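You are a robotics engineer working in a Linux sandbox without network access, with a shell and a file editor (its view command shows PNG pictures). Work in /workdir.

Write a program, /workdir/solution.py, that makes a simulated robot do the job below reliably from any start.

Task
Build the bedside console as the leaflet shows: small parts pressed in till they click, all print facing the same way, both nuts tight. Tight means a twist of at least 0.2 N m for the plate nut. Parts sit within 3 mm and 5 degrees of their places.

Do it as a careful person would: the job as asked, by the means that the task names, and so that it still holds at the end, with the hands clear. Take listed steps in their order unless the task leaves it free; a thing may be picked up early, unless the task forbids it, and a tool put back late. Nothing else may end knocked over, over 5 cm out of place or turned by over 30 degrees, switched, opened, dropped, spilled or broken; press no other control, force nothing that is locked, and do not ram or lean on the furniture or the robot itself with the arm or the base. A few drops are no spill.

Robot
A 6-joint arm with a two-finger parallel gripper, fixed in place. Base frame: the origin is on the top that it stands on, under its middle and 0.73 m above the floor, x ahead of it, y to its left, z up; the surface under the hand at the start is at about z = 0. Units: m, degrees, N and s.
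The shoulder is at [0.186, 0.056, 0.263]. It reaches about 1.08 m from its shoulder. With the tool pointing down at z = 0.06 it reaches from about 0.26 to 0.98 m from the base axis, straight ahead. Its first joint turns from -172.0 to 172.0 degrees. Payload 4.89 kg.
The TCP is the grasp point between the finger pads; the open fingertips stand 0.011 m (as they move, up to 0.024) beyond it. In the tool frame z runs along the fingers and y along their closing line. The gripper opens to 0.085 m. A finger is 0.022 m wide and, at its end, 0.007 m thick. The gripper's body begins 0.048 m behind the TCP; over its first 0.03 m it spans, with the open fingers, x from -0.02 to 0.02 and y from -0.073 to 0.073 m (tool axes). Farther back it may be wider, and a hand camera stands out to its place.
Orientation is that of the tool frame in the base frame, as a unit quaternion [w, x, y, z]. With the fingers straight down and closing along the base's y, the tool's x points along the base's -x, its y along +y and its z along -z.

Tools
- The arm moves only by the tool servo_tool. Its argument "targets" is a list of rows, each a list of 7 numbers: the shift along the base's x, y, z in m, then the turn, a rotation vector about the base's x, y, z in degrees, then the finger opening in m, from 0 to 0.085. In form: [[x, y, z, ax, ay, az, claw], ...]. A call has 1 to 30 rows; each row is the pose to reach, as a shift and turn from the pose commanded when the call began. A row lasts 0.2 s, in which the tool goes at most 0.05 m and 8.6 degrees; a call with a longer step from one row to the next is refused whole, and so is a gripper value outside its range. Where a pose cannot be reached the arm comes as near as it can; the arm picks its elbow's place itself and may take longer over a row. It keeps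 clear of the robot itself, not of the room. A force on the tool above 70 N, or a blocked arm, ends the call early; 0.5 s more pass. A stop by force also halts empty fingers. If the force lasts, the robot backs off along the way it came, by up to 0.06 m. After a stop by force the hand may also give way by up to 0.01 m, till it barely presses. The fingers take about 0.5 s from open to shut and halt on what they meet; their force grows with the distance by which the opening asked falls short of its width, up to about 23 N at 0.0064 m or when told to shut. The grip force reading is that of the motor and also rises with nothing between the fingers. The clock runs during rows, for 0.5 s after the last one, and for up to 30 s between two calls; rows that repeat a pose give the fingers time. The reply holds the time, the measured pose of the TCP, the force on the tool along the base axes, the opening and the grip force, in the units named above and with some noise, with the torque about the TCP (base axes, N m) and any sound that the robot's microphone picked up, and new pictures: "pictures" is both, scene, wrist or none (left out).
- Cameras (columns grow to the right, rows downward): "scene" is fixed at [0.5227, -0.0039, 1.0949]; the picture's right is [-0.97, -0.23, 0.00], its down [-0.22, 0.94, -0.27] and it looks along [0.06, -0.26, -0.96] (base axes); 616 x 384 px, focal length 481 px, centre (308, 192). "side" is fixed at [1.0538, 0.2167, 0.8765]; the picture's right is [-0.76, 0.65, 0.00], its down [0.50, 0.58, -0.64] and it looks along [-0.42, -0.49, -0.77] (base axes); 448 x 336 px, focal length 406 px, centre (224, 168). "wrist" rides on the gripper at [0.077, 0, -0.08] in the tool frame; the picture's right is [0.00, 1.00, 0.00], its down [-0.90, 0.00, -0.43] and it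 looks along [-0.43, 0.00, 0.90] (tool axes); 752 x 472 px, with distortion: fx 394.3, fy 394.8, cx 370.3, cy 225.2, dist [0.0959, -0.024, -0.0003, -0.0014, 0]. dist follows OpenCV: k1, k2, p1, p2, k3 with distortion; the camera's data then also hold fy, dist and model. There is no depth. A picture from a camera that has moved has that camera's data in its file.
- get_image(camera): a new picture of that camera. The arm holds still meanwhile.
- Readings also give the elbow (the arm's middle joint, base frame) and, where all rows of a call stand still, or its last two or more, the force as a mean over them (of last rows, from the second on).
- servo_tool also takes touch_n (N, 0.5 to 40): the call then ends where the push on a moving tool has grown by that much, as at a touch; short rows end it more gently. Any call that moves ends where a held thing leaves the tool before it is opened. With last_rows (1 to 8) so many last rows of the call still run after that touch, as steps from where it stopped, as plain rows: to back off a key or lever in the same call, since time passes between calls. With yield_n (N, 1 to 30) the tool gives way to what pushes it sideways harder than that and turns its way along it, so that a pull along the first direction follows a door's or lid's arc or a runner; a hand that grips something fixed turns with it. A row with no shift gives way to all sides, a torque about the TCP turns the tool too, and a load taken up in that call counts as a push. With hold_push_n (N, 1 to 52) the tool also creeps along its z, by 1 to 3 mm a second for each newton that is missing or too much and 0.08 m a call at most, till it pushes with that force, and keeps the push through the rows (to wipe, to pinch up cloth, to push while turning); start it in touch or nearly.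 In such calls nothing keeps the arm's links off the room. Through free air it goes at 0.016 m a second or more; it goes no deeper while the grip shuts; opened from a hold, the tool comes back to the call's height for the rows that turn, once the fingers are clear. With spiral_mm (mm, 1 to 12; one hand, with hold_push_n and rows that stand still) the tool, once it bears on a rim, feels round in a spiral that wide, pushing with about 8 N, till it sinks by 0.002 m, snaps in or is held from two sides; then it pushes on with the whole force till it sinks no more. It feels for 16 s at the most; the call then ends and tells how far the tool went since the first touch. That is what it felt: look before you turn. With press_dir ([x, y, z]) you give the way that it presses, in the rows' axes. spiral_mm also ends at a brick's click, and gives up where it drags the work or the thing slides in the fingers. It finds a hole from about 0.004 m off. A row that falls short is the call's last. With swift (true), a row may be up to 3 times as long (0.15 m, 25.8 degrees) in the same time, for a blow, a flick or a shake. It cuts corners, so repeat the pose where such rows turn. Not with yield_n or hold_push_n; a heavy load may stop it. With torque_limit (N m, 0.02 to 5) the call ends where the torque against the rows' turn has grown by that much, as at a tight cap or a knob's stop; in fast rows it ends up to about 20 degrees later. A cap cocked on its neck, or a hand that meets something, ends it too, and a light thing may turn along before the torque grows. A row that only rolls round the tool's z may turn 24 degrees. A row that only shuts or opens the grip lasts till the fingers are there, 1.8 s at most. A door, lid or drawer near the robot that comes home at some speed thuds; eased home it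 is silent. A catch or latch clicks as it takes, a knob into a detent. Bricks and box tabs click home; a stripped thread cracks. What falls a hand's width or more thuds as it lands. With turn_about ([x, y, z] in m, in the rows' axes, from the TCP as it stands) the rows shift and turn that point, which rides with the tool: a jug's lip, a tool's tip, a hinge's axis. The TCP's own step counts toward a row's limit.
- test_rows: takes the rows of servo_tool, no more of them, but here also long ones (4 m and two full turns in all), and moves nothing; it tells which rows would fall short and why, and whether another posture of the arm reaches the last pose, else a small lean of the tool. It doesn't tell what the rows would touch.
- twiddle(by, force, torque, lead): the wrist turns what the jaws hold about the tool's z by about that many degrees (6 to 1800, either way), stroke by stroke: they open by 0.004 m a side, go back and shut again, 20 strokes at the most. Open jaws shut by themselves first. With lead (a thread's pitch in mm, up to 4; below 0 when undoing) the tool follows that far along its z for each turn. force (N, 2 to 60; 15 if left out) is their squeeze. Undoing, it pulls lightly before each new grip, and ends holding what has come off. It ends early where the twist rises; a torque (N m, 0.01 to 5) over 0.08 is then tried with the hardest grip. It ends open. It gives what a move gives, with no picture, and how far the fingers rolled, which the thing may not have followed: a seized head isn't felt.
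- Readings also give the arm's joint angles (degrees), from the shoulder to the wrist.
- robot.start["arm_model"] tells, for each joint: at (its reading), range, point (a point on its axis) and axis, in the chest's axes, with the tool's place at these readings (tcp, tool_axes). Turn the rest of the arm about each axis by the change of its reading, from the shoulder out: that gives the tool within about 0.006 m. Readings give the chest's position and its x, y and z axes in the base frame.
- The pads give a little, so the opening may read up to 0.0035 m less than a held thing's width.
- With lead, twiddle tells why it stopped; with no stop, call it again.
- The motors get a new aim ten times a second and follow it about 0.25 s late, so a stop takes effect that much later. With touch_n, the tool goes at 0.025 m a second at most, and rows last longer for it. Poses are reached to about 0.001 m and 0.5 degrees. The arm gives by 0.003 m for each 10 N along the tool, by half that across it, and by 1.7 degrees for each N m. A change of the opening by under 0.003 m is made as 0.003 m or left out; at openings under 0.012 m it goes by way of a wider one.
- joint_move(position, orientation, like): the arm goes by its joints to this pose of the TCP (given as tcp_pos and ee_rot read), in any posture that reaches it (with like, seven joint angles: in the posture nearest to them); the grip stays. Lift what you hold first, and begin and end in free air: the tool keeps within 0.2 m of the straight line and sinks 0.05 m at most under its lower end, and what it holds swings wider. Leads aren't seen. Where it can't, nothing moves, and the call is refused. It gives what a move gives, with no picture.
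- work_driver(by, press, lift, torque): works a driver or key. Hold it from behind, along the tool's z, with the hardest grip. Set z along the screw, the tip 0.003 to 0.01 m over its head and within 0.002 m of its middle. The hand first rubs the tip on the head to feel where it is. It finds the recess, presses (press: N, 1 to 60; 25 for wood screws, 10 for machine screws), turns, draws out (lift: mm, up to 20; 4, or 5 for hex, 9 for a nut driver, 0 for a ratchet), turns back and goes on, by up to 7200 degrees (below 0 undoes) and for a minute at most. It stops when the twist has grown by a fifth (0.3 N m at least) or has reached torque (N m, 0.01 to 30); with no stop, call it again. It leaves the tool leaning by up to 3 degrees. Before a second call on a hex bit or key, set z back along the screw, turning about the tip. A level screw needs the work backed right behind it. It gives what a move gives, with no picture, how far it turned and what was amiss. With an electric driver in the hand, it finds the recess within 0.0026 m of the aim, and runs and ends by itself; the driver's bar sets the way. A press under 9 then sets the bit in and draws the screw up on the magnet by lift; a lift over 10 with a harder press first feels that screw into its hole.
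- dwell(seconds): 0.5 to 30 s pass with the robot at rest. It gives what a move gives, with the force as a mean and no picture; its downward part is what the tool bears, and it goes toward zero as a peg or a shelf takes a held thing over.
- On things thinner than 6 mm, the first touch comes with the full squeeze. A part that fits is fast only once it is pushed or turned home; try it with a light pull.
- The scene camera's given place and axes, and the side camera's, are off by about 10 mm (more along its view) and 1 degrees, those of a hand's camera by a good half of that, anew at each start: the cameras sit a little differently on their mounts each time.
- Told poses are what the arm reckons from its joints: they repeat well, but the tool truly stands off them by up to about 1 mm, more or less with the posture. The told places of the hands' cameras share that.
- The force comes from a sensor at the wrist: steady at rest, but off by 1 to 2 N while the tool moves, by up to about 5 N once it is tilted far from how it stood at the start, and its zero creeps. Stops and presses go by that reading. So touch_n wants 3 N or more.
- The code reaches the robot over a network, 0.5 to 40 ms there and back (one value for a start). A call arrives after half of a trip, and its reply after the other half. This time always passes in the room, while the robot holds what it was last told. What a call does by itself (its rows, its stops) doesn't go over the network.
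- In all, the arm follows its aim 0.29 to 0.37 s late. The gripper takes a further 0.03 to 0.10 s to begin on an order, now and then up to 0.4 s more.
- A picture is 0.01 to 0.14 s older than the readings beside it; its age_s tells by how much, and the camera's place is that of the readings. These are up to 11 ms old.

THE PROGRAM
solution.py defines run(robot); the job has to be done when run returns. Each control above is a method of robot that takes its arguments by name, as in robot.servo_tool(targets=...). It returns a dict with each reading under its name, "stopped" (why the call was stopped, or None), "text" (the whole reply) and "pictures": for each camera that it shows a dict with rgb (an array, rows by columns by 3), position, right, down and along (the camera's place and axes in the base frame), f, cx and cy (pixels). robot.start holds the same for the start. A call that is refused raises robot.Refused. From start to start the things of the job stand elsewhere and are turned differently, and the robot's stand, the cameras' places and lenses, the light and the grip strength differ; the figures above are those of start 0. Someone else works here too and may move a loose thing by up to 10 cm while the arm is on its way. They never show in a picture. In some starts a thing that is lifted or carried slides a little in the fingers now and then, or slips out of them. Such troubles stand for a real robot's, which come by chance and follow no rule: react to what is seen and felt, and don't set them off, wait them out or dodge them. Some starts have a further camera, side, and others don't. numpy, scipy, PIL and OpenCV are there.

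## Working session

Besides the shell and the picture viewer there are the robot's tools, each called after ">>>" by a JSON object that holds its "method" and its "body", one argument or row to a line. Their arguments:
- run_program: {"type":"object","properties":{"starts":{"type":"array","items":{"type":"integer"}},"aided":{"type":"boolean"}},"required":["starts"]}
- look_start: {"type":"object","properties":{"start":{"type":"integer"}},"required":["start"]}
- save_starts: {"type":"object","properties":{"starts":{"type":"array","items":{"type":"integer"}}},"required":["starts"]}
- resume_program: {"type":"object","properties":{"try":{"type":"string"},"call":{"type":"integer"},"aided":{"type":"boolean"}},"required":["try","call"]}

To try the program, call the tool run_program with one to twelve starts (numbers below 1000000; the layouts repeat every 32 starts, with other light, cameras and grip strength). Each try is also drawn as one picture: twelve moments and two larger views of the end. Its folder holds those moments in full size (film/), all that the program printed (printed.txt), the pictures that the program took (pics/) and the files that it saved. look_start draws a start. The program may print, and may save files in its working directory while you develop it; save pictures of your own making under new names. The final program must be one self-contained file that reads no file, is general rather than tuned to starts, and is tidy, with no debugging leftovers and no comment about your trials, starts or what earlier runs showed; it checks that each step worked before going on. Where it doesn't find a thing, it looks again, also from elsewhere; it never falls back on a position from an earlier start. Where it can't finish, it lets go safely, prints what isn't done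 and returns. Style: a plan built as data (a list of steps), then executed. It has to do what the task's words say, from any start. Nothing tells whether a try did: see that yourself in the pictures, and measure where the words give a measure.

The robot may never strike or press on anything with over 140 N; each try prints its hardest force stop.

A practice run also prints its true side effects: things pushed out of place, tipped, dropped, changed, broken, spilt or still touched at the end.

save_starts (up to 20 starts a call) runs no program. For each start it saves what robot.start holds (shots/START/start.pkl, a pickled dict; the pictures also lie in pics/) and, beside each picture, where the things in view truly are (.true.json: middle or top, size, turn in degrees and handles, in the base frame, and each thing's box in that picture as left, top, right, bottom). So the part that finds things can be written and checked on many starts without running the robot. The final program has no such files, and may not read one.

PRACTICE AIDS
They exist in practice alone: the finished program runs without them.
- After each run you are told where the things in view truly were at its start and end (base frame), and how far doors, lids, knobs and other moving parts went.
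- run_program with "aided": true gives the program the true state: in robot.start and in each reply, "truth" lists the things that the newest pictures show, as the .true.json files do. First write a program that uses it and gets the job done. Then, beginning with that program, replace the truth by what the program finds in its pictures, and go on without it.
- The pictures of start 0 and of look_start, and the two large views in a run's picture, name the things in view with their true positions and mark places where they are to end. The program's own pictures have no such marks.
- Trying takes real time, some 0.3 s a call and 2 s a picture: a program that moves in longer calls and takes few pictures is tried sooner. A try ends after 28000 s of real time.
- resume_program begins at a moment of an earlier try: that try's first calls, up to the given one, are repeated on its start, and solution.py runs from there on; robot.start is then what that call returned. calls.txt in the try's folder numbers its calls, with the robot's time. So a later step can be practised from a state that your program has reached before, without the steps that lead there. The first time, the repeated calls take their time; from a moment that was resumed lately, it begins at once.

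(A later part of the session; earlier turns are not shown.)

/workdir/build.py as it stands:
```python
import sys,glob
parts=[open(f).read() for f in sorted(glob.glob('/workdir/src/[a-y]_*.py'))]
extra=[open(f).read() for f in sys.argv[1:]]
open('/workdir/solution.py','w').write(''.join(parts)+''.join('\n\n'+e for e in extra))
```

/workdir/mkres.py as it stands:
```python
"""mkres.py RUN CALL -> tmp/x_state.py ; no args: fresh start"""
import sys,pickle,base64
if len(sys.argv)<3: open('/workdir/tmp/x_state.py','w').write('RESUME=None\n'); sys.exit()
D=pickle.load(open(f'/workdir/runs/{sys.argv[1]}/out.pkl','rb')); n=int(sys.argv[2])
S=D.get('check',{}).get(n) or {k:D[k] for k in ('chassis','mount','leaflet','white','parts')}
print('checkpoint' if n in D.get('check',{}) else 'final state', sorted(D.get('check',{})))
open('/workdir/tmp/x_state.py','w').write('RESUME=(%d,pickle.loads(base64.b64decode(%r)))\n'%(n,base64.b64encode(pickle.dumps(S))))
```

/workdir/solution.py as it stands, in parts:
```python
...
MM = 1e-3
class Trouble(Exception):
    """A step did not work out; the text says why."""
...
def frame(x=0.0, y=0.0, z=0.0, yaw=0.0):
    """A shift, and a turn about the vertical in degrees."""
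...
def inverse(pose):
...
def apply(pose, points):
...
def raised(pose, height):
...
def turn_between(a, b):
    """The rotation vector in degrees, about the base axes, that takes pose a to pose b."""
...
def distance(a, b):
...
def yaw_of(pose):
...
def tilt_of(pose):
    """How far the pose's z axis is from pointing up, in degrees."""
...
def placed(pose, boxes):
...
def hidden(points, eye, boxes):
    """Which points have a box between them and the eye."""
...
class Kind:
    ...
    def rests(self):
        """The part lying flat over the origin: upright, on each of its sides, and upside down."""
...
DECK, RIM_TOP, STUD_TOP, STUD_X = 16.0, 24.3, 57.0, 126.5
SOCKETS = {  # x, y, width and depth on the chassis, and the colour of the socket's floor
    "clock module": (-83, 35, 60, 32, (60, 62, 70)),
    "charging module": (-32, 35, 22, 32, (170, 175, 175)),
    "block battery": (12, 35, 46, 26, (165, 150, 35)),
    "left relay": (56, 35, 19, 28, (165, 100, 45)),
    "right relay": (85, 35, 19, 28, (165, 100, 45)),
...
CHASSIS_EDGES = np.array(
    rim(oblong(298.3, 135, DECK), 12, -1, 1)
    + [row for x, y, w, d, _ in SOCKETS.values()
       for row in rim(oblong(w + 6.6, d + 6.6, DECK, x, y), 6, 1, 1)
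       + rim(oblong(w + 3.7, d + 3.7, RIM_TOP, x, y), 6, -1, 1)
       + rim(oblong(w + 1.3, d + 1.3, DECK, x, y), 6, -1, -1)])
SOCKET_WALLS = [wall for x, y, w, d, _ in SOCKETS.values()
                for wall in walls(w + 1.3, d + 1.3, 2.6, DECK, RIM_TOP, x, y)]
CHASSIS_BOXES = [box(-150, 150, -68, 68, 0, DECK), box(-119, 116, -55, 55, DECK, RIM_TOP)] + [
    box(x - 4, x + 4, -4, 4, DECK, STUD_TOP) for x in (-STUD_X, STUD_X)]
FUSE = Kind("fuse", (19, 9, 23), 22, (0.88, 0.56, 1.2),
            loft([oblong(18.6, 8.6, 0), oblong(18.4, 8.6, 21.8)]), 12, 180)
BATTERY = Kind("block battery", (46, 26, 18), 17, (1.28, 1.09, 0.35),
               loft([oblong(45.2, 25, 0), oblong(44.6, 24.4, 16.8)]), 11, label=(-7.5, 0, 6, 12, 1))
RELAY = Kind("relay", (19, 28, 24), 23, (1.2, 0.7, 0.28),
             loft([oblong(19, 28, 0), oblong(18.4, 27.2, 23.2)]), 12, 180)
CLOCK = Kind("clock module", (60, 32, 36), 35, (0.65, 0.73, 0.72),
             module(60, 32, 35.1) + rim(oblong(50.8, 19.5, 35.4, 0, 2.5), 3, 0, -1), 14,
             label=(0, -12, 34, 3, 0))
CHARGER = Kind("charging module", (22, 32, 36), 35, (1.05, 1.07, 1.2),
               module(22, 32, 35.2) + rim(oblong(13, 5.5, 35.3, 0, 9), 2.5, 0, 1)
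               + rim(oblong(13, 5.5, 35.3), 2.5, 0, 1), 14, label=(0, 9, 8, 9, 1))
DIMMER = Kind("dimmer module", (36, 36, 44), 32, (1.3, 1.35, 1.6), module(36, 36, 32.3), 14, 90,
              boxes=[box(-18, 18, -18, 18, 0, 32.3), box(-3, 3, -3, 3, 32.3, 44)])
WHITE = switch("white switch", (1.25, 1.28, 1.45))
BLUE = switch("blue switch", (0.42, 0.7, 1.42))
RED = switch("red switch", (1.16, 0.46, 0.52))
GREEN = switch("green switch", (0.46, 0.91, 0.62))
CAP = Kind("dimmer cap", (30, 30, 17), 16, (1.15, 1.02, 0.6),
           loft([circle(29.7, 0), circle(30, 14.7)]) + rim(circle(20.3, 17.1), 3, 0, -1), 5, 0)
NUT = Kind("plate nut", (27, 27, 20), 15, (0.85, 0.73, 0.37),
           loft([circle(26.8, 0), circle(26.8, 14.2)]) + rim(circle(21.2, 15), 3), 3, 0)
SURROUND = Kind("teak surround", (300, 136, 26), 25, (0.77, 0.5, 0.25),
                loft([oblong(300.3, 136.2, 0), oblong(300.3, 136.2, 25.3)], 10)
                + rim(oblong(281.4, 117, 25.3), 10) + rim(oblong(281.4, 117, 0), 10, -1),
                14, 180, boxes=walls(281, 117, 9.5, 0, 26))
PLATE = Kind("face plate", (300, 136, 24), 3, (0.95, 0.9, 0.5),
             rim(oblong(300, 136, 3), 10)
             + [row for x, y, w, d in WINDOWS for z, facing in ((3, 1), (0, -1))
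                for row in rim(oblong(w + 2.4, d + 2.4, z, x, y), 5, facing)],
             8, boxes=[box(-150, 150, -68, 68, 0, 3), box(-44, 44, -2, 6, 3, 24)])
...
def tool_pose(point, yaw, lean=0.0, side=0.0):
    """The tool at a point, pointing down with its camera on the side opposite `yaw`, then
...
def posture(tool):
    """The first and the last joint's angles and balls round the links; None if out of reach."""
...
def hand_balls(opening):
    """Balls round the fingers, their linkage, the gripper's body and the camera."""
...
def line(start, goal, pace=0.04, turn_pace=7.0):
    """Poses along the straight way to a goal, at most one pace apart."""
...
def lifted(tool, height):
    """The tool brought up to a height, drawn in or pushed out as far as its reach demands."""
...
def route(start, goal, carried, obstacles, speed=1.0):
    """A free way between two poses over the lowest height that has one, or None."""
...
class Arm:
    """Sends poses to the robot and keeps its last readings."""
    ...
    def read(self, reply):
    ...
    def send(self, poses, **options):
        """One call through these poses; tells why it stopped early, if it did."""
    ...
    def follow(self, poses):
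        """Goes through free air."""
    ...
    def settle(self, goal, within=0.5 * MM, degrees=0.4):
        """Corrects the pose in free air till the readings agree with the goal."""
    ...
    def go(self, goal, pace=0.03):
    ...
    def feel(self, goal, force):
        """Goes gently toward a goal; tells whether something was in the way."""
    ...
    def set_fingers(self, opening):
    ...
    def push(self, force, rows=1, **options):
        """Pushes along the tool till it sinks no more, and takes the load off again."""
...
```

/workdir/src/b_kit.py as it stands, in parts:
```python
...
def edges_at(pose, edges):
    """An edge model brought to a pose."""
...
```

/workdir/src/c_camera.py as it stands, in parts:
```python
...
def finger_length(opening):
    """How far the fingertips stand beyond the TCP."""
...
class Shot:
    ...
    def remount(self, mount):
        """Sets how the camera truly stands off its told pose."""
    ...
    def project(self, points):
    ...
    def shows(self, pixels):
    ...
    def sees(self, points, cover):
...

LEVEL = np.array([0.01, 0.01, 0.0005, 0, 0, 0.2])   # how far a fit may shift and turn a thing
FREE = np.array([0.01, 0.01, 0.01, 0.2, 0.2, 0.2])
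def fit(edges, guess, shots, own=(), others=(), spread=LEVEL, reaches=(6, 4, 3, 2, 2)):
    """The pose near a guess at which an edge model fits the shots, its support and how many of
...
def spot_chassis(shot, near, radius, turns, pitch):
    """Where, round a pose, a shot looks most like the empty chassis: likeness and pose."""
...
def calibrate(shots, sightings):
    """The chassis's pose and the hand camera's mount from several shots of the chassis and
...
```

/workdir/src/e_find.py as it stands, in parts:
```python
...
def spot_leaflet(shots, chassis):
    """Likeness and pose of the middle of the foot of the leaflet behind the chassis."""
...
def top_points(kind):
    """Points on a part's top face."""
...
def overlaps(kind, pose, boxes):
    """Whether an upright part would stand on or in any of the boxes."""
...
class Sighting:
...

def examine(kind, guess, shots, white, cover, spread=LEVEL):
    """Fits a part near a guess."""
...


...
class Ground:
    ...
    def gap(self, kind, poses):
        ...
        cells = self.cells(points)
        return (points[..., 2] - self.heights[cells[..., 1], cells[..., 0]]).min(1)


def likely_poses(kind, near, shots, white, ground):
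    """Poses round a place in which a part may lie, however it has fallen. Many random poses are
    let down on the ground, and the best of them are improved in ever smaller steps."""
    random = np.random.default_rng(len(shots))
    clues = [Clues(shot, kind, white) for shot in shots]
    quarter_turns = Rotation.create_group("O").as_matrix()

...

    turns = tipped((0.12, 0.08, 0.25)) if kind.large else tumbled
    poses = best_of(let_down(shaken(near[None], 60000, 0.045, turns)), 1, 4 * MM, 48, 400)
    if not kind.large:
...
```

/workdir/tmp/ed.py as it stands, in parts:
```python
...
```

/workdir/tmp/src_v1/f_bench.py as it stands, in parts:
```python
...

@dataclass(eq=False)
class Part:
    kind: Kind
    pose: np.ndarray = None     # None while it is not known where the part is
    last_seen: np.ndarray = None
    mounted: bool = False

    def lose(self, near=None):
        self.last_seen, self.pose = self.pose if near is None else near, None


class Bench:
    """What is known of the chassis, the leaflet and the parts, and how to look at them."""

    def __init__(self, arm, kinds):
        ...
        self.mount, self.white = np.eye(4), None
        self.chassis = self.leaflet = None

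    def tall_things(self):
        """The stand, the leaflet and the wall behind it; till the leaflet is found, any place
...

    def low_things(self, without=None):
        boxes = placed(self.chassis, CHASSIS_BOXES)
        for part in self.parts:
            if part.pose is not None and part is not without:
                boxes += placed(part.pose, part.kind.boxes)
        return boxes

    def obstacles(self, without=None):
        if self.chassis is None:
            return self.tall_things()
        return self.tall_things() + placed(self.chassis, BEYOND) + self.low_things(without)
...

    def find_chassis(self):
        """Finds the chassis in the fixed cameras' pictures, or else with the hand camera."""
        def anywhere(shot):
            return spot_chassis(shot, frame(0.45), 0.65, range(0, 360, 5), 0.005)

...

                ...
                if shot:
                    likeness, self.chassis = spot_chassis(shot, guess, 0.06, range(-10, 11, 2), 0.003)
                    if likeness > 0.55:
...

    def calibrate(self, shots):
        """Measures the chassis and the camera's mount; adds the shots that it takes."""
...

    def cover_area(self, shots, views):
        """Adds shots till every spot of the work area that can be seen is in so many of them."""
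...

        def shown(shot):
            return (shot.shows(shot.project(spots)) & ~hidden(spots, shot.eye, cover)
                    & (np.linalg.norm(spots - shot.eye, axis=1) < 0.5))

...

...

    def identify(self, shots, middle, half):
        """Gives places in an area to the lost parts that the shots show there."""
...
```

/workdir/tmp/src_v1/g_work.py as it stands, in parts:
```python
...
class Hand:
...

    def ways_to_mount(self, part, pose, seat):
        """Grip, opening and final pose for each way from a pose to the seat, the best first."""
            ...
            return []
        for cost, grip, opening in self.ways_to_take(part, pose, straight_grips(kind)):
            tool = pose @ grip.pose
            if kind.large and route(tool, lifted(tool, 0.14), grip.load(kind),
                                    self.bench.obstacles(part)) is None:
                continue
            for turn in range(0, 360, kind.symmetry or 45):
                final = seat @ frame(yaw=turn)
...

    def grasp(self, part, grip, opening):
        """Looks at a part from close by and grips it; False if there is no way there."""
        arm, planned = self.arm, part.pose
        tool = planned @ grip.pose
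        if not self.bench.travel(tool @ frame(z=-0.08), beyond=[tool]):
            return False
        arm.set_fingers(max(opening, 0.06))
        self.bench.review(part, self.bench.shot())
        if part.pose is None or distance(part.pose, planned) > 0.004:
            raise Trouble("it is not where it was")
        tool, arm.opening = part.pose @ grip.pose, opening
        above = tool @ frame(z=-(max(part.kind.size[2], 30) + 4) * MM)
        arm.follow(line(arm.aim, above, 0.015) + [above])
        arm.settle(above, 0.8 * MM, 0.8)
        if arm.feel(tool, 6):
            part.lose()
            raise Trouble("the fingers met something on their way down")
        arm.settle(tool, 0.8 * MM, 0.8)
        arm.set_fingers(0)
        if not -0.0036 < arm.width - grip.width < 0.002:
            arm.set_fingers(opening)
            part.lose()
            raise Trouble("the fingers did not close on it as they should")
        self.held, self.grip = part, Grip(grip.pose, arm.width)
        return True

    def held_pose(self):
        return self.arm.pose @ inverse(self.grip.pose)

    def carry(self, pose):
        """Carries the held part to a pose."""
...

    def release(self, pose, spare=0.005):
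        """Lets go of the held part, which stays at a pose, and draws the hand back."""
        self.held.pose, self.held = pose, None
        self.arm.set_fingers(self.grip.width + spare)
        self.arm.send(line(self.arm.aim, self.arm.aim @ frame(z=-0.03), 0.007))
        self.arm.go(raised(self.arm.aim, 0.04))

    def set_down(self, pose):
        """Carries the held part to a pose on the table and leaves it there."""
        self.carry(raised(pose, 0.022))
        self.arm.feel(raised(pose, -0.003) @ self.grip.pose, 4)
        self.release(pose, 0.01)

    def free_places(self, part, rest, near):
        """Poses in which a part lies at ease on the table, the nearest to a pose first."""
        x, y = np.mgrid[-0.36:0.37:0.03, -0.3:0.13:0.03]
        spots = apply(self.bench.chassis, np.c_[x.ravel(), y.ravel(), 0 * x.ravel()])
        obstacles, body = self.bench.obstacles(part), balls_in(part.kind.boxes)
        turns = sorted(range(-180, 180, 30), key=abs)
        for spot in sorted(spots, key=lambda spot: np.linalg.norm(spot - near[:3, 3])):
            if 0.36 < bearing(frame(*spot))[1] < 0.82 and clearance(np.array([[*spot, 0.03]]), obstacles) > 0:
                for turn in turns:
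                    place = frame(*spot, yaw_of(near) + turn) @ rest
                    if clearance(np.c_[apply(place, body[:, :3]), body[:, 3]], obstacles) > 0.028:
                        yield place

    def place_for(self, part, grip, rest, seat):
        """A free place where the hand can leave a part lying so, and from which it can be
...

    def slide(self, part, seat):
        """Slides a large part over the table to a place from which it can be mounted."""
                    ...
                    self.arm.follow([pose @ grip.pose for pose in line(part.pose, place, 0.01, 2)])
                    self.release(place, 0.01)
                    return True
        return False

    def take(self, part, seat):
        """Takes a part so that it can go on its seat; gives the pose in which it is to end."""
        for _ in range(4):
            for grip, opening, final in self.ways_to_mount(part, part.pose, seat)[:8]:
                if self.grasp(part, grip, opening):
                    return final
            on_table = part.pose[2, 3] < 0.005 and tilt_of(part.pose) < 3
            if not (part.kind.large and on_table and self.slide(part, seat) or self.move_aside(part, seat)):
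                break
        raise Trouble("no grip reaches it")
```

```bash
cd /workdir; python3 - <<'E'
exec(open('/workdir/tmp/ed.py').read())
cut('f_bench.py','@dataclass(eq=False)\nclass Part','class Bench','''@dataclass(eq=False)
class Part:
    kind: Kind
    pose: np.ndarray = None     # None while it is not known where the part is
    last_seen: np.ndarray = None
    mounted: bool = False

    def lose(self, near):
        self.last_seen, self.pose, self.mounted = near, None, False


''')
sub('f_bench.py','''    def low_things(self, without=None):
        boxes = placed(self.chassis, CHASSIS_BOXES)
        for part in self.parts:
            if part.pose is not None and part is not without:
                boxes += placed(part.pose, part.kind.boxes)
        return boxes
''','''    def low_things(self, without=None):
        boxes = placed(self.chassis, CHASSIS_BOXES)
        for part in self.parts:
            if part.pose is not None and part is not without:
                boxes += placed(part.pose, part.kind.boxes)
        return boxes

    def cover(self, without=None):
        return self.tall_things() + self.low_things(without)
''')
sub('f_bench.py','''    def find_chassis(self):
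        """Finds the chassis in the fixed cameras' pictures, or else with the hand camera."""
''','''    def looks_at(self, point, height, turns, lean=0.0):
        return [shot for shot in (self.look_at(point, height, turn, lean) for turn in turns) if shot]

    def find_chassis(self):
        """Finds the chassis in the fixed cameras' pictures, or else with the hand camera."""
''')
sub('f_bench.py','spot_chassis(shot, guess, 0.06, range(-10, 11, 2), 0.003)','spot_chassis(shot, guess, 0.12, range(-40, 41, 2), 0.003)')
cut('f_bench.py','    def calibrate(self, shots):','    def cover_area','''    def calibrate(self):
        """Finds the chassis and measures it and the camera's mount; gives the shots taken."""
        views = ((0, 0.17, -110, 0), (-0.05, 0.13, 0, 0), (0.05, 0.13, 80, 0), (0, 0.17, 160, 0),
                 (0, 0.2, 20, 25))
        for aside in (0, 30, -30):
            shots = [self.find_chassis()]
            for x, height, turn, lean in views:
                shots += self.looks_at(apply(self.chassis, [x, 0, 0]), height, [turn + aside], lean)
            rough = [spot_chassis(shot, self.chassis, 0.04, range(-4, 5, 2), 0.002)[1] for shot in shots]
            chassis, mount, quality = calibrate(shots, rough)
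            if quality > 0.6 and len(shots) > 3:
                self.chassis, self.mount = chassis, mount
                for shot in shots:
                    shot.remount(mount)
                return shots
        raise Trouble("the chassis could not be measured")

    def fit_console(self, guess, shots, others):
        """Fits the chassis together with all that is mounted on it."""
        edges, own = [CHASSIS_EDGES], CHASSIS_BOXES[:1] + SOCKET_WALLS
        for part in self.parts:
            if part.mounted:
                seat = inverse(self.chassis) @ part.pose
                edges, own = edges + [edges_at(seat, part.kind.edges[::2])], own + placed(seat, part.kind.boxes)
        return fit(np.vstack(edges), guess, shots, own, self.tall_things() + others, IN_PLANE)

    def move_console(self, chassis):
        for part in self.parts:
            if part.mounted:
                part.pose = chassis @ inverse(self.chassis) @ part.pose
        self.chassis = chassis

    def track_console(self, others=()):
        """Looks whether the console is still about where it was, and follows a small shift."""
        chassis, quality, count = self.fit_console(self.chassis, [self.shot()], list(others))
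        if count > 100 and quality > 0.5:
            self.move_console(chassis)
        self.console_lost = count > 100 and quality < 0.35

    def find_console(self):
        """Finds the console again after it has been shifted."""
        for turns in ((0, 90), (-90, 170)):
            shots = self.looks_at(self.chassis[:3, 3], 0.26, turns)
            guesses = [self.chassis] + [spot_chassis(shot, self.chassis, 0.13, range(-45, 46, 2), 0.003)[1]
                                        for shot in shots]
            chassis, quality, _ = max((self.fit_console(guess, shots, []) for guess in guesses),
                                      key=lambda result: result[1]) if shots else (None, 0, 0)
            if quality > 0.5:
                self.move_console(chassis)
                self.console_lost = False
                return
        raise Trouble("the console was not found again")

''')
sub('f_bench.py','''        self.chassis = self.leaflet = None
''','''        self.chassis = self.leaflet = None
        self.console_lost = False
''')
sub('f_bench.py','''            return (shot.shows(shot.project(spots)) & ~hidden(spots, shot.eye, cover)
                    & (np.linalg.norm(spots - shot.eye, axis=1) < 0.5))''','''            return shot.sees(spots, cover) & (np.linalg.norm(spots - shot.eye, axis=1) < 0.5)''')
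cut('f_bench.py','    def identify(self',None,'''    def standing(self, kinds, shots, middle, half):
        """The sightings of parts that stand upright on a free place of the table."""
        return sightings(kinds, shots, middle, half, self.white, self.tall_things(),
                         self.low_things() + placed(self.chassis, BEYOND))

    def identify(self, shots):
        """Gives places to the lost parts that the shots show, to the plainest ones first."""
        for large, least in ((True, 0.6), (False, 0.66), (False, 0.55)):
            kinds = dict.fromkeys(part.kind for part in self.lost() if part.kind.large == large)
            for found in self.standing(kinds, shots, self.chassis, np.add(WORK_AREA, 0.15 * large)):
                wanting = [part for part in self.lost() if part.kind is found.kind]
                if wanting and found.merit > least and not overlaps(found.kind, found.pose, self.low_things()):
                    wanting[0].pose = found.pose

    def survey(self, shots):
        """Seeks the lost parts all over the work area."""
        for views in (2, 4):
            self.cover_area(shots, views)
            if self.white is None:
                self.white = np.median([np.median(shot.rgb[shot.free > 0], axis=0) for shot in shots], axis=0)
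            if self.leaflet is None:
                likeness, foot = spot_leaflet(shots, self.chassis)
                self.leaflet = foot if likeness > 0.55 else None
            self.identify(shots)
            if not self.lost():
                return

    def seek(self, part, near, turns):
        """Looks for a lost part round a pose, however it lies, and then at the likeliest spot
        from close by; tells whether it is there."""
        kind, middle = part.kind, frame(*near[:2, 3], self.chassis[2, 3])
        shots = self.looks_at(middle[:3, 3], 0.3 if kind.large else 0.2, turns)
        cover, ground = self.cover(), Ground(middle, self.low_things())

        def likeliest(guesses, views):
            found = [examine(kind, guess, views, self.white, cover, FREE) for guess in guesses]
            return max((sighting for sighting in found if ground.bears(kind, sighting.pose)),
                       key=lambda sighting: sighting.weight, default=Sighting(kind, near))

        if not shots:
            return False
        upright = [found.pose for found in self.standing([kind], shots, middle, (0.18, 0.18))[:4]]
        best = likeliest(upright + list(likely_poses(kind, near, 0.045, shots, self.white, ground)), shots)
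        if best.merit > 0.35 and not kind.large:
            shots = self.looks_at(apply(best.pose, kind.centre), 0.08, np.add(turns, 20), 12) or shots
            best = likeliest([best.pose, *likely_poses(kind, best.pose, 0.01, shots, self.white, ground)], shots)
        if best.merit > 0.45:
            part.pose = levelled(kind, best.pose, ground.table)
        return part.pose is not None

    def search(self):
        """Seeks each lost part round the place where it last was, then everywhere on the table
        in case it stands upright, and then in a wider round."""
        self.arm.set_fingers(0.085)
        if self.console_lost:
            self.find_console()
        for part in self.lost():
            for turns in ((0, 90, -90), (160, 45, -45)):
                if part.last_seen is None or self.seek(part, part.last_seen, turns):
                    break
        if self.lost():
            self.survey([])
        for part in self.lost():
            for radius, direction in itertools.product((0.1, 0.2), range(0, 360, 60)):
                shift = apply(frame(yaw=direction + 300 * radius), [radius, 0, 0])
                if part.last_seen is None or self.seek(part, frame(*shift) @ part.last_seen, (0, 80, -80)):
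                    break

    def review(self, target):
        """Measures a part from where the hand is, and checks its loose neighbours; those that
        are not there any more count as lost."""
        shot, middle = self.shot(), target.pose
        for part in self.parts:
            if part.pose is None or part.mounted or distance(part.pose, middle) > 0.15:
                continue
            cover = self.cover(part)
            if part is target or shot.sees(apply(part.pose, top_points(part.kind)), cover).all():
                found = examine(part.kind, part.pose, [shot], self.white, cover, IN_PLANE)
                if found.merit < (0.4 if part is target else 0.25):
                    part.lose(part.pose)
                elif part is target:
                    if not part.kind.symmetry and tilt_of(part.pose) < 3:
                        found.pose[:3, :3] = part.pose[:3, :3]
                    part.pose = found.pose
''')
cut('c_camera.py','LEVEL = np.array','def fit','''IN_PLANE = np.array([0.01, 0.01, 0, 0, 0, 0.2])     # how far a fit may shift and turn a thing
FREE = np.array([0.01, 0.01, 0.01, 0.2, 0.2, 0.2])


''')
sub('c_camera.py','spread=LEVEL','spread=IN_PLANE'); sub('e_find.py','spread=LEVEL','spread=IN_PLANE')
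sub('e_find.py','def likely_poses(kind, near, shots,','def likely_poses(kind, near, scatter, shots,')
sub('e_find.py','shaken(near[None], 60000, 0.045, turns)','shaken(near[None], int(1.3e6 * scatter), scatter, turns)')
sub('e_find.py','''        return (points[..., 2] - self.heights[cells[..., 1], cells[..., 0]]).min(1)
''','''        return (points[..., 2] - self.heights[cells[..., 1], cells[..., 0]]).min(1)

    def bears(self, kind, pose):
        """Whether a part can lie so: not in the air, and not inside another thing."""
        centre = apply(pose, kind.centre)
        column, row = self.cells(centre)
        return self.gap(kind, pose[None])[0] < 0.006 and (kind.large or centre[2] > self.heights[row, column] - 0.004)
''')

# ---- hand
sub('g_work.py','''        for cost, grip, opening in self.ways_to_take(part, pose, straight_grips(kind)):
            tool = pose @ grip.pose
            if kind.large and route(tool, lifted(tool, 0.14), grip.load(kind),
                                    self.bench.obstacles(part)) is None:
                continue
''','''        for cost, grip, opening in self.ways_to_take(part, pose, straight_grips(kind)):
            tool = pose @ grip.pose
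            if kind.large and not self.can_carry(part, grip, pose, raised(seat, 0.05)):
                continue
''')
sub('g_work.py','''    def ways_to_mount(self''','''    def can_carry(self, part, grip, start, goal):
        balls = np.vstack([hand_balls(round(grip.width, 3)), grip.load(part.kind)])
        return any(route(start @ grip.pose, goal @ frame(yaw=turn) @ grip.pose, balls,
                         self.bench.obstacles(part)) for turn in (0, 180)[:1 + (part.kind is SURROUND)])

    def ways_to_mount(self''')
cut('g_work.py','    def grasp(self','    def held_pose','''    def grasp(self, part, grip, opening):
        """Looks at a part from close by and grips it; False if there is no way there."""
        arm, planned = self.arm, part.pose
        tool = planned @ grip.pose
        if not self.bench.travel(tool @ frame(z=-0.08), beyond=[tool]):
            return False
        arm.set_fingers(max(opening, 0.06))
        self.bench.review(part)
        if self.bench.lost() or distance(part.pose, planned) > 0.004:
            raise Trouble("things are not where they were")
        tool, arm.opening = part.pose @ grip.pose, opening
        above = tool @ frame(z=-(max(part.kind.size[2], 30) + 4) * MM)
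        arm.follow(line(arm.aim, above, 0.015) + [above])
        arm.settle(above, 0.8 * MM, 0.8)
        if arm.feel(tool, 6):
            part.lose(part.pose)
            raise Trouble("the fingers met something on their way down")
        arm.settle(tool, 0.8 * MM, 0.8)
        arm.set_fingers(0)
        if not -0.0036 < arm.width - grip.width < 0.002:
            arm.set_fingers(opening)
            part.lose(part.pose)
            raise Trouble("the fingers did not close on it as they should")
        self.held, self.grip, arm.sounds = part, Grip(grip.pose, arm.width), ""
        return True

    def has_slipped(self):
        return self.arm.width < self.grip.width - 0.004

''')
cut('g_work.py','    def release(self','    def free_places','''    def release(self, pose, spare=0.005):
        """Lets go of the held part, which stays at a pose, and draws the hand back."""
        self.held.pose, self.held = pose, None
        self.arm.set_fingers(self.grip.width + spare)
        self.withdraw()

    def withdraw(self):
        self.arm.send(line(self.arm.aim, self.arm.aim @ frame(z=-0.03), 0.007))
        self.arm.go(lifted(self.arm.aim, self.arm.aim[2, 3] + 0.04) if posture(self.arm.aim) else self.arm.aim)

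    def lower_and_leave(self):
        """Lowers the held part till it touches and leaves it there, to be looked at again."""
        part = self.held
        for _ in range(4):
            height = apply(self.held_pose(), part.kind.hull)[:, 2].min() - self.bench.chassis[2, 3]
            if height < -0.002 or self.arm.feel(raised(self.arm.aim, -min(height + 0.003, 0.1)), 4):
                break
        self.release(self.held_pose(), 0.01)
        part.lose(part.pose)

    def set_down(self, pose):
        """Carries the held part to a pose on the table and leaves it there."""
        self.carry(raised(pose, 0.022))
        self.lower_and_leave()

''')
cut('g_work.py','    def place_for(self','    def slide','''    def place_for(self, part, pose, grip, rest, seat):
        """A free place to which the hand can take a part from a pose to leave it lying so, and
        from which it can be mounted if it is upright; None if there is none."""
        for place in itertools.islice(self.free_places(part, rest, pose), 150):
            if (self.room_at(part, place, grip, 0.01) > 0.002
                    and self.can_carry(part, grip, pose, raised(place, 0.022))
                    and (tilt_of(rest) or self.ways_to_mount(part, place, seat))):
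                return place
        return None

    def move_aside(self, part, seat):
        """Puts a part on a free place of the table, upright if the hand can turn it so far."""
        kind = part.kind
        grips = straight_grips(kind) if kind.large else body_grips(kind, part.pose)
        ways = self.ways_to_take(part, part.pose, grips)
        for rest in itertools.islice(kind.rests(), 1 if kind.large else 5):
            able = [way for way in ways if way[1].slant(rest) < STEEPEST]
            for _, grip, opening in sorted(able, key=lambda way: way[0] + way[1].slant(rest) / 40)[:10]:
                place = self.place_for(part, part.pose, grip, rest, seat)
                if place is not None and self.grasp(part, grip, opening):
                    self.set_down(place)
                    return True
        return False

''')
sub('g_work.py','''                    self.release(place, 0.01)
                    return True''','''                    self.lower_and_leave()
                    return True''')
cut('g_work.py','    def take(self',None,'''    def take(self, part, seat):
        """Takes a part so that it can go on its seat and gives the pose in which it is to end;
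        or, if it lies too awkwardly for that, puts it in a better place and gives None."""
        for grip, opening, final in self.ways_to_mount(part, part.pose, seat)[:12]:
            if self.can_carry(part, grip, part.pose, raised(final, 0.04)) and self.grasp(part, grip, opening):
                return final
        on_table = part.pose[2, 3] < 0.005 and tilt_of(part.pose) < 3
        if part.kind.large and on_table and self.slide(part, seat) or self.move_aside(part, seat):
            return None
        part.lose(part.pose)
        raise Trouble("no grip reaches it")

    def recover(self, seat):
        """Gets the hand empty and clear after something has gone wrong."""
        part = self.held
        if part and not self.has_slipped():
            try:
                place = self.place_for(part, self.held_pose(), self.grip, np.eye(4), seat)
                if place is not None and self.grip.slant(place) < STEEPEST:
                    self.set_down(place)
            except Trouble as trouble:
                print(f"{part.kind.name}: {trouble}")
        if self.held and not self.has_slipped():
            self.lower_and_leave()
        elif self.held:
            self.held.lose(self.held_pose())
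            self.held = None
        if self.arm.aim[2, 3] < 0.1:
            self.withdraw()
''')
open('/workdir/src/h_mount.py','w').write('''

# ---------------------------------------------------------------- mounting

PITCH = 1.25 * MM       # of the studs' thread
STROKE = 300            # degrees that the wrist turns a nut in one go
TIGHT, SAFELY_TIGHT = 0.22, 0.3     # N m


class Fitter(Hand):
    """Mounts the held part; a final pose is given in the chassis's axes."""

    def line_up(self, final, height):
        """Carries the held part over its seat; gives its final pose in the room."""
        self.carry(raised(self.bench.chassis @ final, height))
        self.bench.track_console(placed(self.held_pose(), self.held.kind.boxes))
        if self.bench.console_lost:
            raise Trouble("the console is not where it was")
        goal = self.bench.chassis @ final
        self.arm.settle(raised(goal, height) @ self.grip.pose)
        return goal

    def sink(self, goal, height, force):
        """Lowers the held part to a height over its final pose, or till it touches."""
        self.arm.feel(raised(goal, height) @ self.grip.pose, force)
        if self.has_slipped():
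            raise Trouble("it slipped out of the fingers")

    def leave_mounted(self, goal):
        part = self.held
        self.release(goal)
        part.mounted = True

    def press_in(self, final):
        """Presses the held part home till it clicks."""
        goal = self.line_up(final, 0.03)
        self.sink(goal, 0.01, 4)
        for force in (28, 36):
            if "snap" not in self.arm.sounds:
                self.arm.push(force, spiral_mm=3)
        if "snap" not in self.arm.sounds:
            raise Trouble("it did not click")
        self.leave_mounted(goal)

    def lay_on(self, final):
        """Lowers the held part over what stands on the chassis, and looks how it lies."""
        part = self.held
        goal = self.line_up(final, (STUD_TOP + 12) * MM - final[2, 3])
        self.sink(goal, -0.004, 5)
        if self.held_pose()[2, 3] > goal[2, 3] + 1.2 * MM:
            self.arm.push(8, spiral_mm=2)
        self.release(goal)
        self.arm.set_fingers(0.085)
        shots = self.bench.looks_at(goal[:3, 3], 0.17, (0, 90), 20)
        found = examine(part.kind, goal, shots, self.bench.white, self.bench.cover(part), FREE)
        off = np.abs(apply(found.pose, part.kind.hull) - apply(goal, part.kind.hull)).max()
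        if found.merit < 0.4 or off > 3 * MM:
            part.lose(goal)
            raise Trouble("it does not lie on its seat")
        part.mounted = True

    def wrist_at(self, goal, roll, tips):
        """The tool over a stud, with its last joint at an angle and its fingertips at a height."""
        tool = tool_pose((*goal[:2, 3], self.bench.chassis[2, 3] + tips + finger_length(self.grip.width)), 0)
        return tool @ frame(yaw=roll - posture(tool)[1])

    def roll(self, start, degrees, pace, lead, **options):
        """Rolls the tool from a pose about its own axis, following a thread with this lead."""
        angles = np.linspace(0, degrees, int(abs(degrees) / pace) + 1)[1:]
        return self.arm.send([start @ frame(z=lead * angle / 360, yaw=angle) for angle in angles], **options)

    def grip_again(self, goal):
        """Opens the fingers, turns the wrist back and shuts them on the nut again."""
        arm = self.arm
        start = self.wrist_at(goal, -STROKE / 2, 0.056)
        arm.set_fingers(self.grip.width + 0.009)
        back = posture(arm.aim)[1] + STROKE / 2
        self.roll(start @ frame(yaw=back), -max(back, 23), 23, 0)
        arm.settle(start, 0.7 * MM, 3)
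        zero = arm.torque[2]
        arm.set_fingers(0)
        if abs(arm.width - self.grip.width) > 0.003:
            raise Trouble("the nut is not on its stud")
        return start, zero

    def screw_on(self, final):
        """Sets the held nut on its stud, runs it down and tightens it."""
        arm, goal = self.arm, self.bench.chassis @ final
        turned = self.wrist_at(goal, -STROKE / 2, 0.056) @ inverse(self.grip.pose)
        goal = self.line_up(final @ frame(yaw=yaw_of(turned) - yaw_of(goal)), 0.028)
        self.sink(goal, 0.011, 4)
        arm.push(8, spiral_mm=3)
        start = arm.aim
        for strokes in range(1, 12):
            seated = self.roll(start, STROKE, 20, PITCH, torque_limit=0.08)
            start, zero = self.grip_again(goal)
            if seated:
                break
        most = 0.0
        for step in range(25 if seated else 0):
            self.roll(start @ frame(yaw=6 * step), 6, 3, 0)
            most = max(most, zero - arm.torque[2])
            if most > SAFELY_TIGHT or (most > TIGHT and zero - arm.torque[2] < most - 0.02):
                break
        if most < TIGHT:
            raise Trouble("the nut did not tighten")
        self.leave_mounted(goal)

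    def carry_out(self, step, part):
        """Mounts a part, starting over whenever something goes wrong."""
        for _ in range(10):
            try:
                if self.bench.lost() or self.bench.console_lost:
                    self.bench.search()
                if part.pose is None:
                    raise Trouble("it was not found")
                final = self.take(part, self.bench.chassis @ step.seat)
                if final is not None:
                    return step.action(self, inverse(self.bench.chassis) @ final)
            except Trouble as trouble:
                print(f"{part.kind.name}: {trouble}")
                self.recover(self.bench.chassis @ step.seat)
        raise Trouble(f"the {part.kind.name} could not be mounted")
''')
open('/workdir/src/i_plan.py','w').write('''

# ---------------------------------------------------------------- the plan

@dataclass
class Step:
    action: callable
    kind: Kind
    x: float        # the seat on the chassis, in mm
    y: float
    z: float

    @property
    def seat(self):
        return frame(self.x * MM, self.y * MM, self.z * MM)


def plug(kind, socket=None):
    return Step(Fitter.press_in, kind, *SOCKETS[socket or kind.name][:2], DECK)


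PLAN = [
    plug(FUSE), plug(BATTERY),
    plug(RELAY, "left relay"), plug(RELAY, "right relay"),
    plug(CLOCK), plug(CHARGER),
    plug(WHITE), plug(BLUE),
    plug(RED), plug(GREEN),
    plug(DIMMER),
    Step(Fitter.lay_on, SURROUND, 0, 0, DECK),
    Step(Fitter.lay_on, PLATE, 0, 0, 42),
    Step(Fitter.press_in, CAP, *SOCKETS["dimmer module"][:2], 51),
    Step(Fitter.screw_on, NUT, -STUD_X, 0, 45),
    Step(Fitter.screw_on, NUT, STUD_X, 0, 45),
]


def run(robot):
    arm = Arm(robot)
    bench = Bench(arm, [step.kind for step in PLAN])
    fitter = Fitter(arm, bench)
    try:
        bench.survey(bench.calibrate())
        for step, part in zip(PLAN, bench.parts):
            fitter.carry_out(step, part)
    except (Trouble, robot.Refused) as trouble:
        print(f"Stopped: {trouble}")
    missing = [part.kind.name for part in bench.parts if not part.mounted]
    print("Not done: " + ", ".join(missing) if missing else "The console is built.")
''')
E
cat > tmp/x_dev.py <<'E'
import pickle, time, base64, traceback
OUT=[]; CHECK={}
SKIP=('chest','elbow','joint','truth','tcp_pos','ee_rot','torque','contact_force','grasp_force','clock','grip_width','mean force')
def six(T): return np.r_[T[:3,3]*1e3,turn_between(np.eye(4),T)].round(1).tolist()
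LOG=open('log.txt','w')
def log(*a): print(*a,file=LOG,flush=True)
_print=print
def print(*a,**k):
    _print(*a,**k)
    if 'file' not in k: _print('>>',*a,file=LOG,flush=True)
class Spy:
    def __init__(s,robot,n=0): s.r=robot; s.start=robot.start; s.Refused=robot.Refused; s.n=n; s.truth=robot.start.get('truth',[]); s.tag=''; s.hook=None
    def __getattr__(s,name):
        def call(**kw):
            if s.hook: kw=s.hook(name,kw) or kw
            r=getattr(s.r,name)(**kw); s.n+=1
            extra=' | '.join(l for l in r['text'].split('\n') if not l.startswith(SKIP))
            opts={k:v for k,v in kw.items() if k not in('targets','pictures')}
            if name=='test_rows':
                if r.get('would fall short'): log('   #%d short:'%s.n,r['would fall short'][:110])
            elif extra or (opts and 'touch_n' not in opts): log('   #%d'%s.n,list(opts.values()),'t',r.get('clock'),'z',r.get('tcp_pos',[0]*3)[2],'F',r.get('contact_force'),'Tz',r['torque'][2],'w',r.get('grip_width'),extra.replace('the commanded pose','c.p.').replace('the tool went since the first touch','went').replace('; c.p. is now the measured one','').replace("; c.p. now lies on the row's line, as far along as the tool got",'').replace('the force on the tool changed by as much as was asked','touch').replace('it sank and bears again, or is held from two sides','sank')[:200])
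            if r.get('pictures'):
                s.truth=r.get('truth',[]); q=dict(r); q['n']=s.n; q['tag']=s.tag
                q['pictures']={k:dict(p,rgb=cv2.imencode('.png',np.asarray(p['rgb'],np.uint8))[1]) for k,p in r['pictures'].items()}; OUT.append(q)
            return r
        return call
def true_off(spy,name,height,sym,pose):
    T=[t for t in spy.truth if t['name']==name]
    if not T or pose is None: return None
    c=apply(pose,[0,0,height*MM/2]); t=min(T,key=lambda t:np.linalg.norm(c-t['centre'])); sy=sym or 1
    return ((c-t['centre'])*1e3).round(1).tolist(),round(float((yaw_of(pose)-t['yaw']+sy/2)%sy-sy/2),1),'tilt',round(float(tilt_of(pose))),t.get('tilt')
def off_of(spy,kind,pose): return true_off(spy,kind.name,kind.size[2],kind.symmetry,pose)
def state(bench): return dict(chassis=bench.chassis,mount=bench.mount,leaflet=bench.leaflet,white=bench.white,parts=[(p.kind.name,None if p.pose is None else p.pose.copy(),p.mounted,p.last_seen) for p in bench.parts])
def checkpoint(spy,bench): CHECK[spy.n]=state(bench)
def restore(bench,S):
    bench.chassis,bench.mount,bench.leaflet,bench.white=S['chassis'],S['mount'],S['leaflet'],S['white']
    for p,(_,pose,m,*rest) in zip(bench.parts,S['parts']): p.pose,p.mounted,p.last_seen=pose,m,(rest or [None])[0]
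def save(bench,name='out.pkl'):
    pickle.dump(dict(out=OUT,check=CHECK,**state(bench)),open(name,'wb'))
def wrap_method(obj,name,before=None,after=None):
    f=getattr(obj,name)
    def g(*a,**k):
        if before: before(*a,**k)
        r=f(*a,**k)
        if after: after(r,*a,**k)
        return r
    setattr(obj,name,g)
def instrument(robot):
    spy=Spy(robot,RESUME[0] if RESUME else 0); arm=Arm(spy); bench=Bench(arm,[s.kind for s in PLAN]); w=Fitter(arm,bench)
    global examine
    ex=examine; last=[]
    def examine(*a,**k): r=ex(*a,**k); last.append(r); return r
    def tag(t): spy.tag=t
    def pre_review(p): last.clear(); tag(p.kind.name+' look')
    wrap_method(bench,'review',pre_review,lambda r,p:(log('  review #%d'%spy.n,[(s.kind.name[:7],round(float(s.merit),2)) for s in last],off_of(spy,p.kind,p.pose)),tag('')))
    def pre_seek(p,near,turns): last.clear(); tag(p.kind.name+' seek%d'%spy.n); SEEKS[spy.tag]=(near,state(bench))
    wrap_method(bench,'seek',pre_seek,lambda r,p,near,turns:(log('  seek #%d'%spy.n,p.kind.name,r,[(round(float(s.merit),2),round(s.weight),round(tilt_of(s.pose))) for s in sorted(last[-13:],key=lambda s:-s.weight)[:3]],off_of(spy,p.kind,p.pose if r else near),'at',r and six(inverse(bench.chassis)@p.pose)[:3]),tag('')))
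    wrap_method(bench,'search',lambda:(checkpoint(spy,bench),log('  search #%d'%spy.n,[p.kind.name for p in bench.lost()])))
    wrap_method(bench,'track_console',lambda *a:tag('track'),lambda *a:tag(''))
    wrap_method(bench,'fit_console',None,lambda r,*a:log('  console',round(float(r[1]),2),r[2],np.round(six(inverse(bench.chassis)@r[0]),1)[[0,1,5]]))
    wrap_method(w,'grasp',None,lambda r,p,g,o:log('  grasp #%d'%spy.n,r,'slant',round(g.slant(p.pose)),'w',g.width,arm.width,'grip N',arm.reply['grasp_force']))
    wrap_method(w,'move_aside',None,lambda r,*a:log('  moved aside',r)); wrap_method(w,'slide',None,lambda r,*a:log('  slid',r))
    wrap_method(w,'sink',None,lambda r,goal,*a:log('  sunk to',round((w.held_pose()[2,3]-goal[2,3])*1e3,1)))
    wrap_method(w,'release',lambda pose,*a:log('  release',np.round(six(inverse(pose)@w.held_pose()),1)[:3],'Tz',arm.torque[2]))
    def post(r,step,part):
        if part.kind.large: s=last[-1]; log('  laid',round(float(s.merit),2),six(inverse(part.pose)@s.pose),off_of(spy,part.kind,part.pose))
    wrap_method(w,'carry_out',lambda step,part:(checkpoint(spy,bench),log('==',part.kind.name,spy.n,arm.reply['clock'])),post)
    return spy,arm,bench,w
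SEEKS={}; CHECK['seeks']=SEEKS
def run(robot):
    spy,arm,bench,w=instrument(robot); t=time.time()
    try:
        if RESUME: restore(bench,RESUME[1])
        else:
            bench.survey(bench.calibrate()); log('explored',arm.reply['clock'],len(OUT),'lost',[p.kind.name for p in bench.lost()])
        if 'setup' in globals(): setup(spy,arm,bench,w)
        for step,part in zip(PLAN,bench.parts):
            if not part.mounted: w.carry_out(step,part)
        print('DONE')
    except Exception:
        print(traceback.format_exc()[-700:])
    finally:
        save(bench); print('calls',spy.n,arm.reply['clock'],round(time.time()-t))
E
sed -i "s/sorted(D.get('check',{})))/[k for k in D.get('check',{}) if k!='seeks'])/" mkres.py
python3 mkres.py 011_start1 351 && python3 build.py tmp/x_dev.py tmp/x_state.py && python3 -m pyflakes solution.py | head
```

```text
checkpoint [87, 121, 159, 197, 218, 240, 261, 281, 306, 326, 351, 372, 391, 410, 429, 465]
python3.13: No module named pyflakes
```

>>> {"method": "resume_program", "body": {
  "try": "011_start1",
  "call": 351,
  "aided": true
}}

```text
start 1: the program ran to its end; ended at 915 s after 178 calls; force stops 0; side effects: none; picture: runs/015_start1/film.png
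truly, at the start (base frame, m): teak surround middle [0.862, -0.354, 0.013], turned -89.0 degrees; face plate middle [0.357, -0.361, 0.012], turned -87.0 degrees; block battery middle [0.99, -0.305, 0.009], turned -75.0 degrees; relay middle [0.562, -0.477, 0.012], turned -148.0 degrees; relay middle [0.478, -0.437, 0.012], turned -83.0 degrees; fuse middle [0.99, -0.378, 0.012], turned 69.0 degrees; clock module middle [0.728, -0.471, 0.018], turned 114.0 degrees; charging module middle [0.622, -0.448, 0.018], turned 74.0 degrees; dimmer module middle [0.478, -0.196, 0.022], turned -61.0 degrees; white switch middle [0.753, -0.036, 0.019], turned 32.0 degrees; blue switch middle [0.743, -0.198, 0.019], turned 5.0 degrees; red switch middle [0.601, -0.19, 0.019], turned -65.0 degrees; green switch middle [0.701, -0.146, 0.019], turned 75.0 degrees; dimmer cap middle [0.435, -0.04, 0.009], turned 95.0 degrees; plate nut middle [0.127, -0.3, 0.01], turned -114.0 degrees; plate nut middle [0.226, -0.525, 0.01], turned -69.0 degrees
truly, at the end (base frame, m): teak surround middle [0.6, -0.331, 0.029], turned 0.0 degrees; face plate middle [0.601, -0.331, 0.054], turned -180.0 degrees; block battery middle [0.588, -0.366, 0.025], turned -179.0 degrees; relay middle [0.515, -0.366, 0.028], turned -180.0 degrees; relay middle [0.544, -0.366, 0.028], turned 0.0 degrees; fuse middle [0.5, -0.298, 0.028], turned 1.0 degrees; clock module middle [0.683, -0.365, 0.034], turned -180.0 degrees; charging module middle [0.632, -0.366, 0.034], turned -180.0 degrees; dimmer module middle [0.546, -0.298, 0.038], turned -89.0 degrees; white switch middle [0.701, -0.297, 0.035], turned -180.0 degrees; blue switch middle [0.665, -0.297, 0.035], turned -180.0 degrees; red switch middle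 [0.629, -0.298, 0.035], turned -180.0 degrees; green switch middle [0.593, -0.298, 0.035], turned 180.0 degrees; dimmer cap middle [0.546, -0.298, 0.059], turned 63.0 degrees; plate nut middle [0.727, -0.33, 0.055], turned 145.0 degrees; plate nut middle [0.226, -0.525, 0.01], turned -69.0 degrees
 * angle / 360, yaw=angle) for angle in angles], **options)
           ~~~~~~~~~~~~~^^^^^^^^^^^^^^^^^^^^^^^^^^^^^^^^^^^^^^^^^^^^^^^^^^^^^^^^^^^^^^^^^^^^^^^^^^^^^^^^^
  File "solution.py", line 769, in send
    reply = self.read(self.robot.servo_tool(targets=self.rows(poses), **options))
                      ~~~~~~~~~~~~~~~~~~~~~^^^^^^^^^^^^^^^^^^^^^^^^^^^^^^^^^^^^^
  File "solution.py", line 1913, in call
    r=getattr(s.r,name)(**kw); s.n+=1
           ~~~~~~~~~~~~^^
Refused: row 2 steps farther than a row can; nothing moved

calls 528 914.6 321
```

```bash
cd /workdir; cat runs/015_start1/log.txt | cut -c1-210 | head -70; tail -3 runs/015_start1/calls.txt | cut -c1-700
```

```text
== dimmer module 351 584.5
  review #355 [('dimmer ', 0.71)] ([-0.3, -0.7, -0.1], -0.6, 'tilt', 0, 0)
  grasp #358 True slant 0 w 0.036000000000000004 0.0359 grip N 27.9
  console 0.68 231 [0.2 0.7 0.3]
  sunk to 10.0
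   #368 [28, 3] t 616.7 z 0.0507 F [0.9, 1.0, -0.1] Tz 0.05 w 0.0359 went: [-0.0006, 0.0001, -0.007] | heard: snap | stopped in row 1: sank
  release [-1.2 -1.1  0.8] Tz 0.05
== teak surround 371 620.6
  review #375 [('teak su', 0.87)] ([-0.8, -0.2, -1.3], -0.3, 'tilt', 0, 0)
  grasp #378 True slant 0 w 0.0095 0.0101 grip N 27.6
  console 0.59 325 [-0.7 -0.6 -0.3]
   #384 [5] t 646.0 z 0.0528 F [0.1, 1.2, -0.3] Tz 0.11 w 0.0101 stopped in row 15: touch
  sunk to -0.3
  release [ 0.2  0.1 -0.3] Tz 0.11
  laid 0.71 [-0.4, -1.0, 0.2, 0.2, 0.1, 0.2] ([0.1, 0.2, -1.3], -0.0, 'tilt', 0, 0)
== face plate 394 659.0
  review #398 [('face pl', 0.73)] ([-0.4, -1.5, -2.1], -0.0, 'tilt', 0, 0)
  grasp #402 True slant 0 w 0.008 0.0082 grip N 27.8
  console 0.0 0 [0. 0. 0.]
   #412 [5] t 689.3 z 0.0727 F [0.4, 0.5, -1.8] Tz 0.06 w 0.0082 stopped in row 8: touch
  sunk to -0.6
  release [ 0.   0.2 -0.6] Tz 0.06
  laid 0.74 [-1.0, 1.1, 0.1, -0.3, -0.0, 0.3] ([-0.9, 0.2, -1.3], -0.0, 'tilt', 0, 0)
== dimmer cap 422 704.3
  review #426 [('dimmer ', 0.7)] ([-0.3, -1.3, -1.7], 0.0, 'tilt', 0, 0)
  grasp #431 True slant 0 w 0.03 0.0296 grip N 27.8
  console 0.57 279 [-0.3  0.9  0.2]
  sunk to 10.3
   #438 [28, 3] t 734.7 z 0.0727 F [-0.7, 1.5, 1.5] Tz 0.0 w 0.0296 went: [-0.0002, -0.0003, -0.0046] | heard: snap | stopped in row 1: sank
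  release [ 0.5  1.  -4.8] Tz 0.0
== plate nut 441 738.6
  review #445 [('plate n', 0.69)] ([0.0, -0.8, -1.3], 0.3, 'tilt', 0, 0)
  grasp #448 True slant 15 w 0.027 0.0269 grip N 27.7
   #451 [4] t 756.9 z 0.0289 F [0.4, 1.5, 0.9] Tz 0.08 w 0.0269 stopped in row 7: touch
  release [0. 0. 0.] Tz 0.08
  moved aside True
  search #454 ['plate nut']
  seek #475 plate nut True [(0.72, 40, 0), (0.72, 39, 0), (0.54, 22, 179)] ([-0.7, -0.9, -1.3], 0.2, 'tilt', 0, 0) at [360.0, 1.1, 0.0]
  review #479 [('plate n', 0.71)] ([-0.5, -0.9, -1.3], 0.2, 'tilt', 0, 0)
  grasp #482 True slant 0 w 0.027 0.0269 grip N 27.4
  console 0.59 162 [-0.2 -0.2  0.2]
  sunk to 11.5
   #494 [8, 3] t 837.1 z 0.0784 F [0.5, 1.0, 1.0] Tz 0.02 w 0.0261 went: [-0.0001, 0.0001, -0.0004] | stopped in row 1: sank
   #495 [0.08] t 842.8 z 0.0773 F [0.6, 1.0, 0.2] Tz 0.06 w 0.0261 
   #499 [0.08] t 851.9 z 0.0779 F [2.6, 3.2, -0.2] Tz 0.05 w 0.0261 
   #503 [0.08] t 863.0 z 0.0777 F [1.3, 1.4, -0.3] Tz 0.05 w 0.0261 
   #507 [0.08] t 873.4 z 0.0779 F [0.9, 1.5, 0.3] Tz 0.05 w 0.0261 
   #515 [0.08] t 887.8 z 0.0784 F [0.5, 0.7, 0.1] Tz 0.05 w 0.0261 
   #519 [0.08] t 896.9 z 0.078 F [0.6, 1.3, -0.2] Tz 0.06 w 0.0261 
   #523 [0.08] t 906.4 z 0.0781 F [1.2, 0.6, -0.3] Tz 0.05 w 0.0261 
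   #527 [0.08] t 913.5 z 0.0791 F [0.9, 1.5, 0.2] Tz -0.22 w 0.0261 stopped in row 6: the torque grew by the amount asked
>>  * angle / 360, yaw=angle) for angle in angles], **options)
           ~~~~~~~~~~~~~^^^^^^^^^^^^^^^^^^^^^^^^^^^^^^^^^^^^^^^^^^^^^^^^^^^^^^^^^^^^^^^^^^^^^^^^^^^^^^^^^
  File "solution.py", line 769, in send
    reply = self.read(self.robot.servo_tool(targets=self.rows(poses), **options))
                      ~~~~~~~~~~~~~~~~~~~~~^^^^^^^^^^^^^^^^^^^^^^^^^^^^^^^^^^^^^
  File "solution.py", line 1913, in call
    r=getattr(s.r,name)(**kw); s.n+=1
           ~~~~~~~~~~~~^^
Refused: row 2 steps farther than a row can; nothing moved

>> calls 528 914.6 321
526 911.9 s servo_tool
527 913.5 s servo_tool
528 914.6 s servo_tool
```

```bash
cd /workdir; python3 - <<'E'
exec(open('/workdir/tmp/ed.py').read())
sub('h_mount.py','np.linspace(0, degrees, int(abs(degrees) / pace) + 1)[1:]','np.linspace(0, degrees, int(abs(degrees) / pace) + 2)[1:]')
sub('h_mount.py','-max(back, 23), 23, 0)','-back, 22, 0)')
sub('h_mount.py','STROKE, 20, PITCH','STROKE, 21, PITCH')
sub('h_mount.py','6, 3, 0)','6, 4, 0)')
sub('f_bench.py','''        if count > 100 and quality > 0.5:
''','''        ends = [[-STUD_X * MM, 0, 0], [STUD_X * MM, 0, 0]]
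        shift = np.linalg.norm(apply(chassis, ends) - apply(self.chassis, ends), axis=1).mean()
        if count > 100 and quality > 0.5 and shift > 1.6 * MM:
''')
E
python3 mkres.py 015_start1 441 && python3 build.py tmp/x_dev.py tmp/x_state.py
```

```text
checkpoint [351, 371, 394, 422, 441, 454]
```

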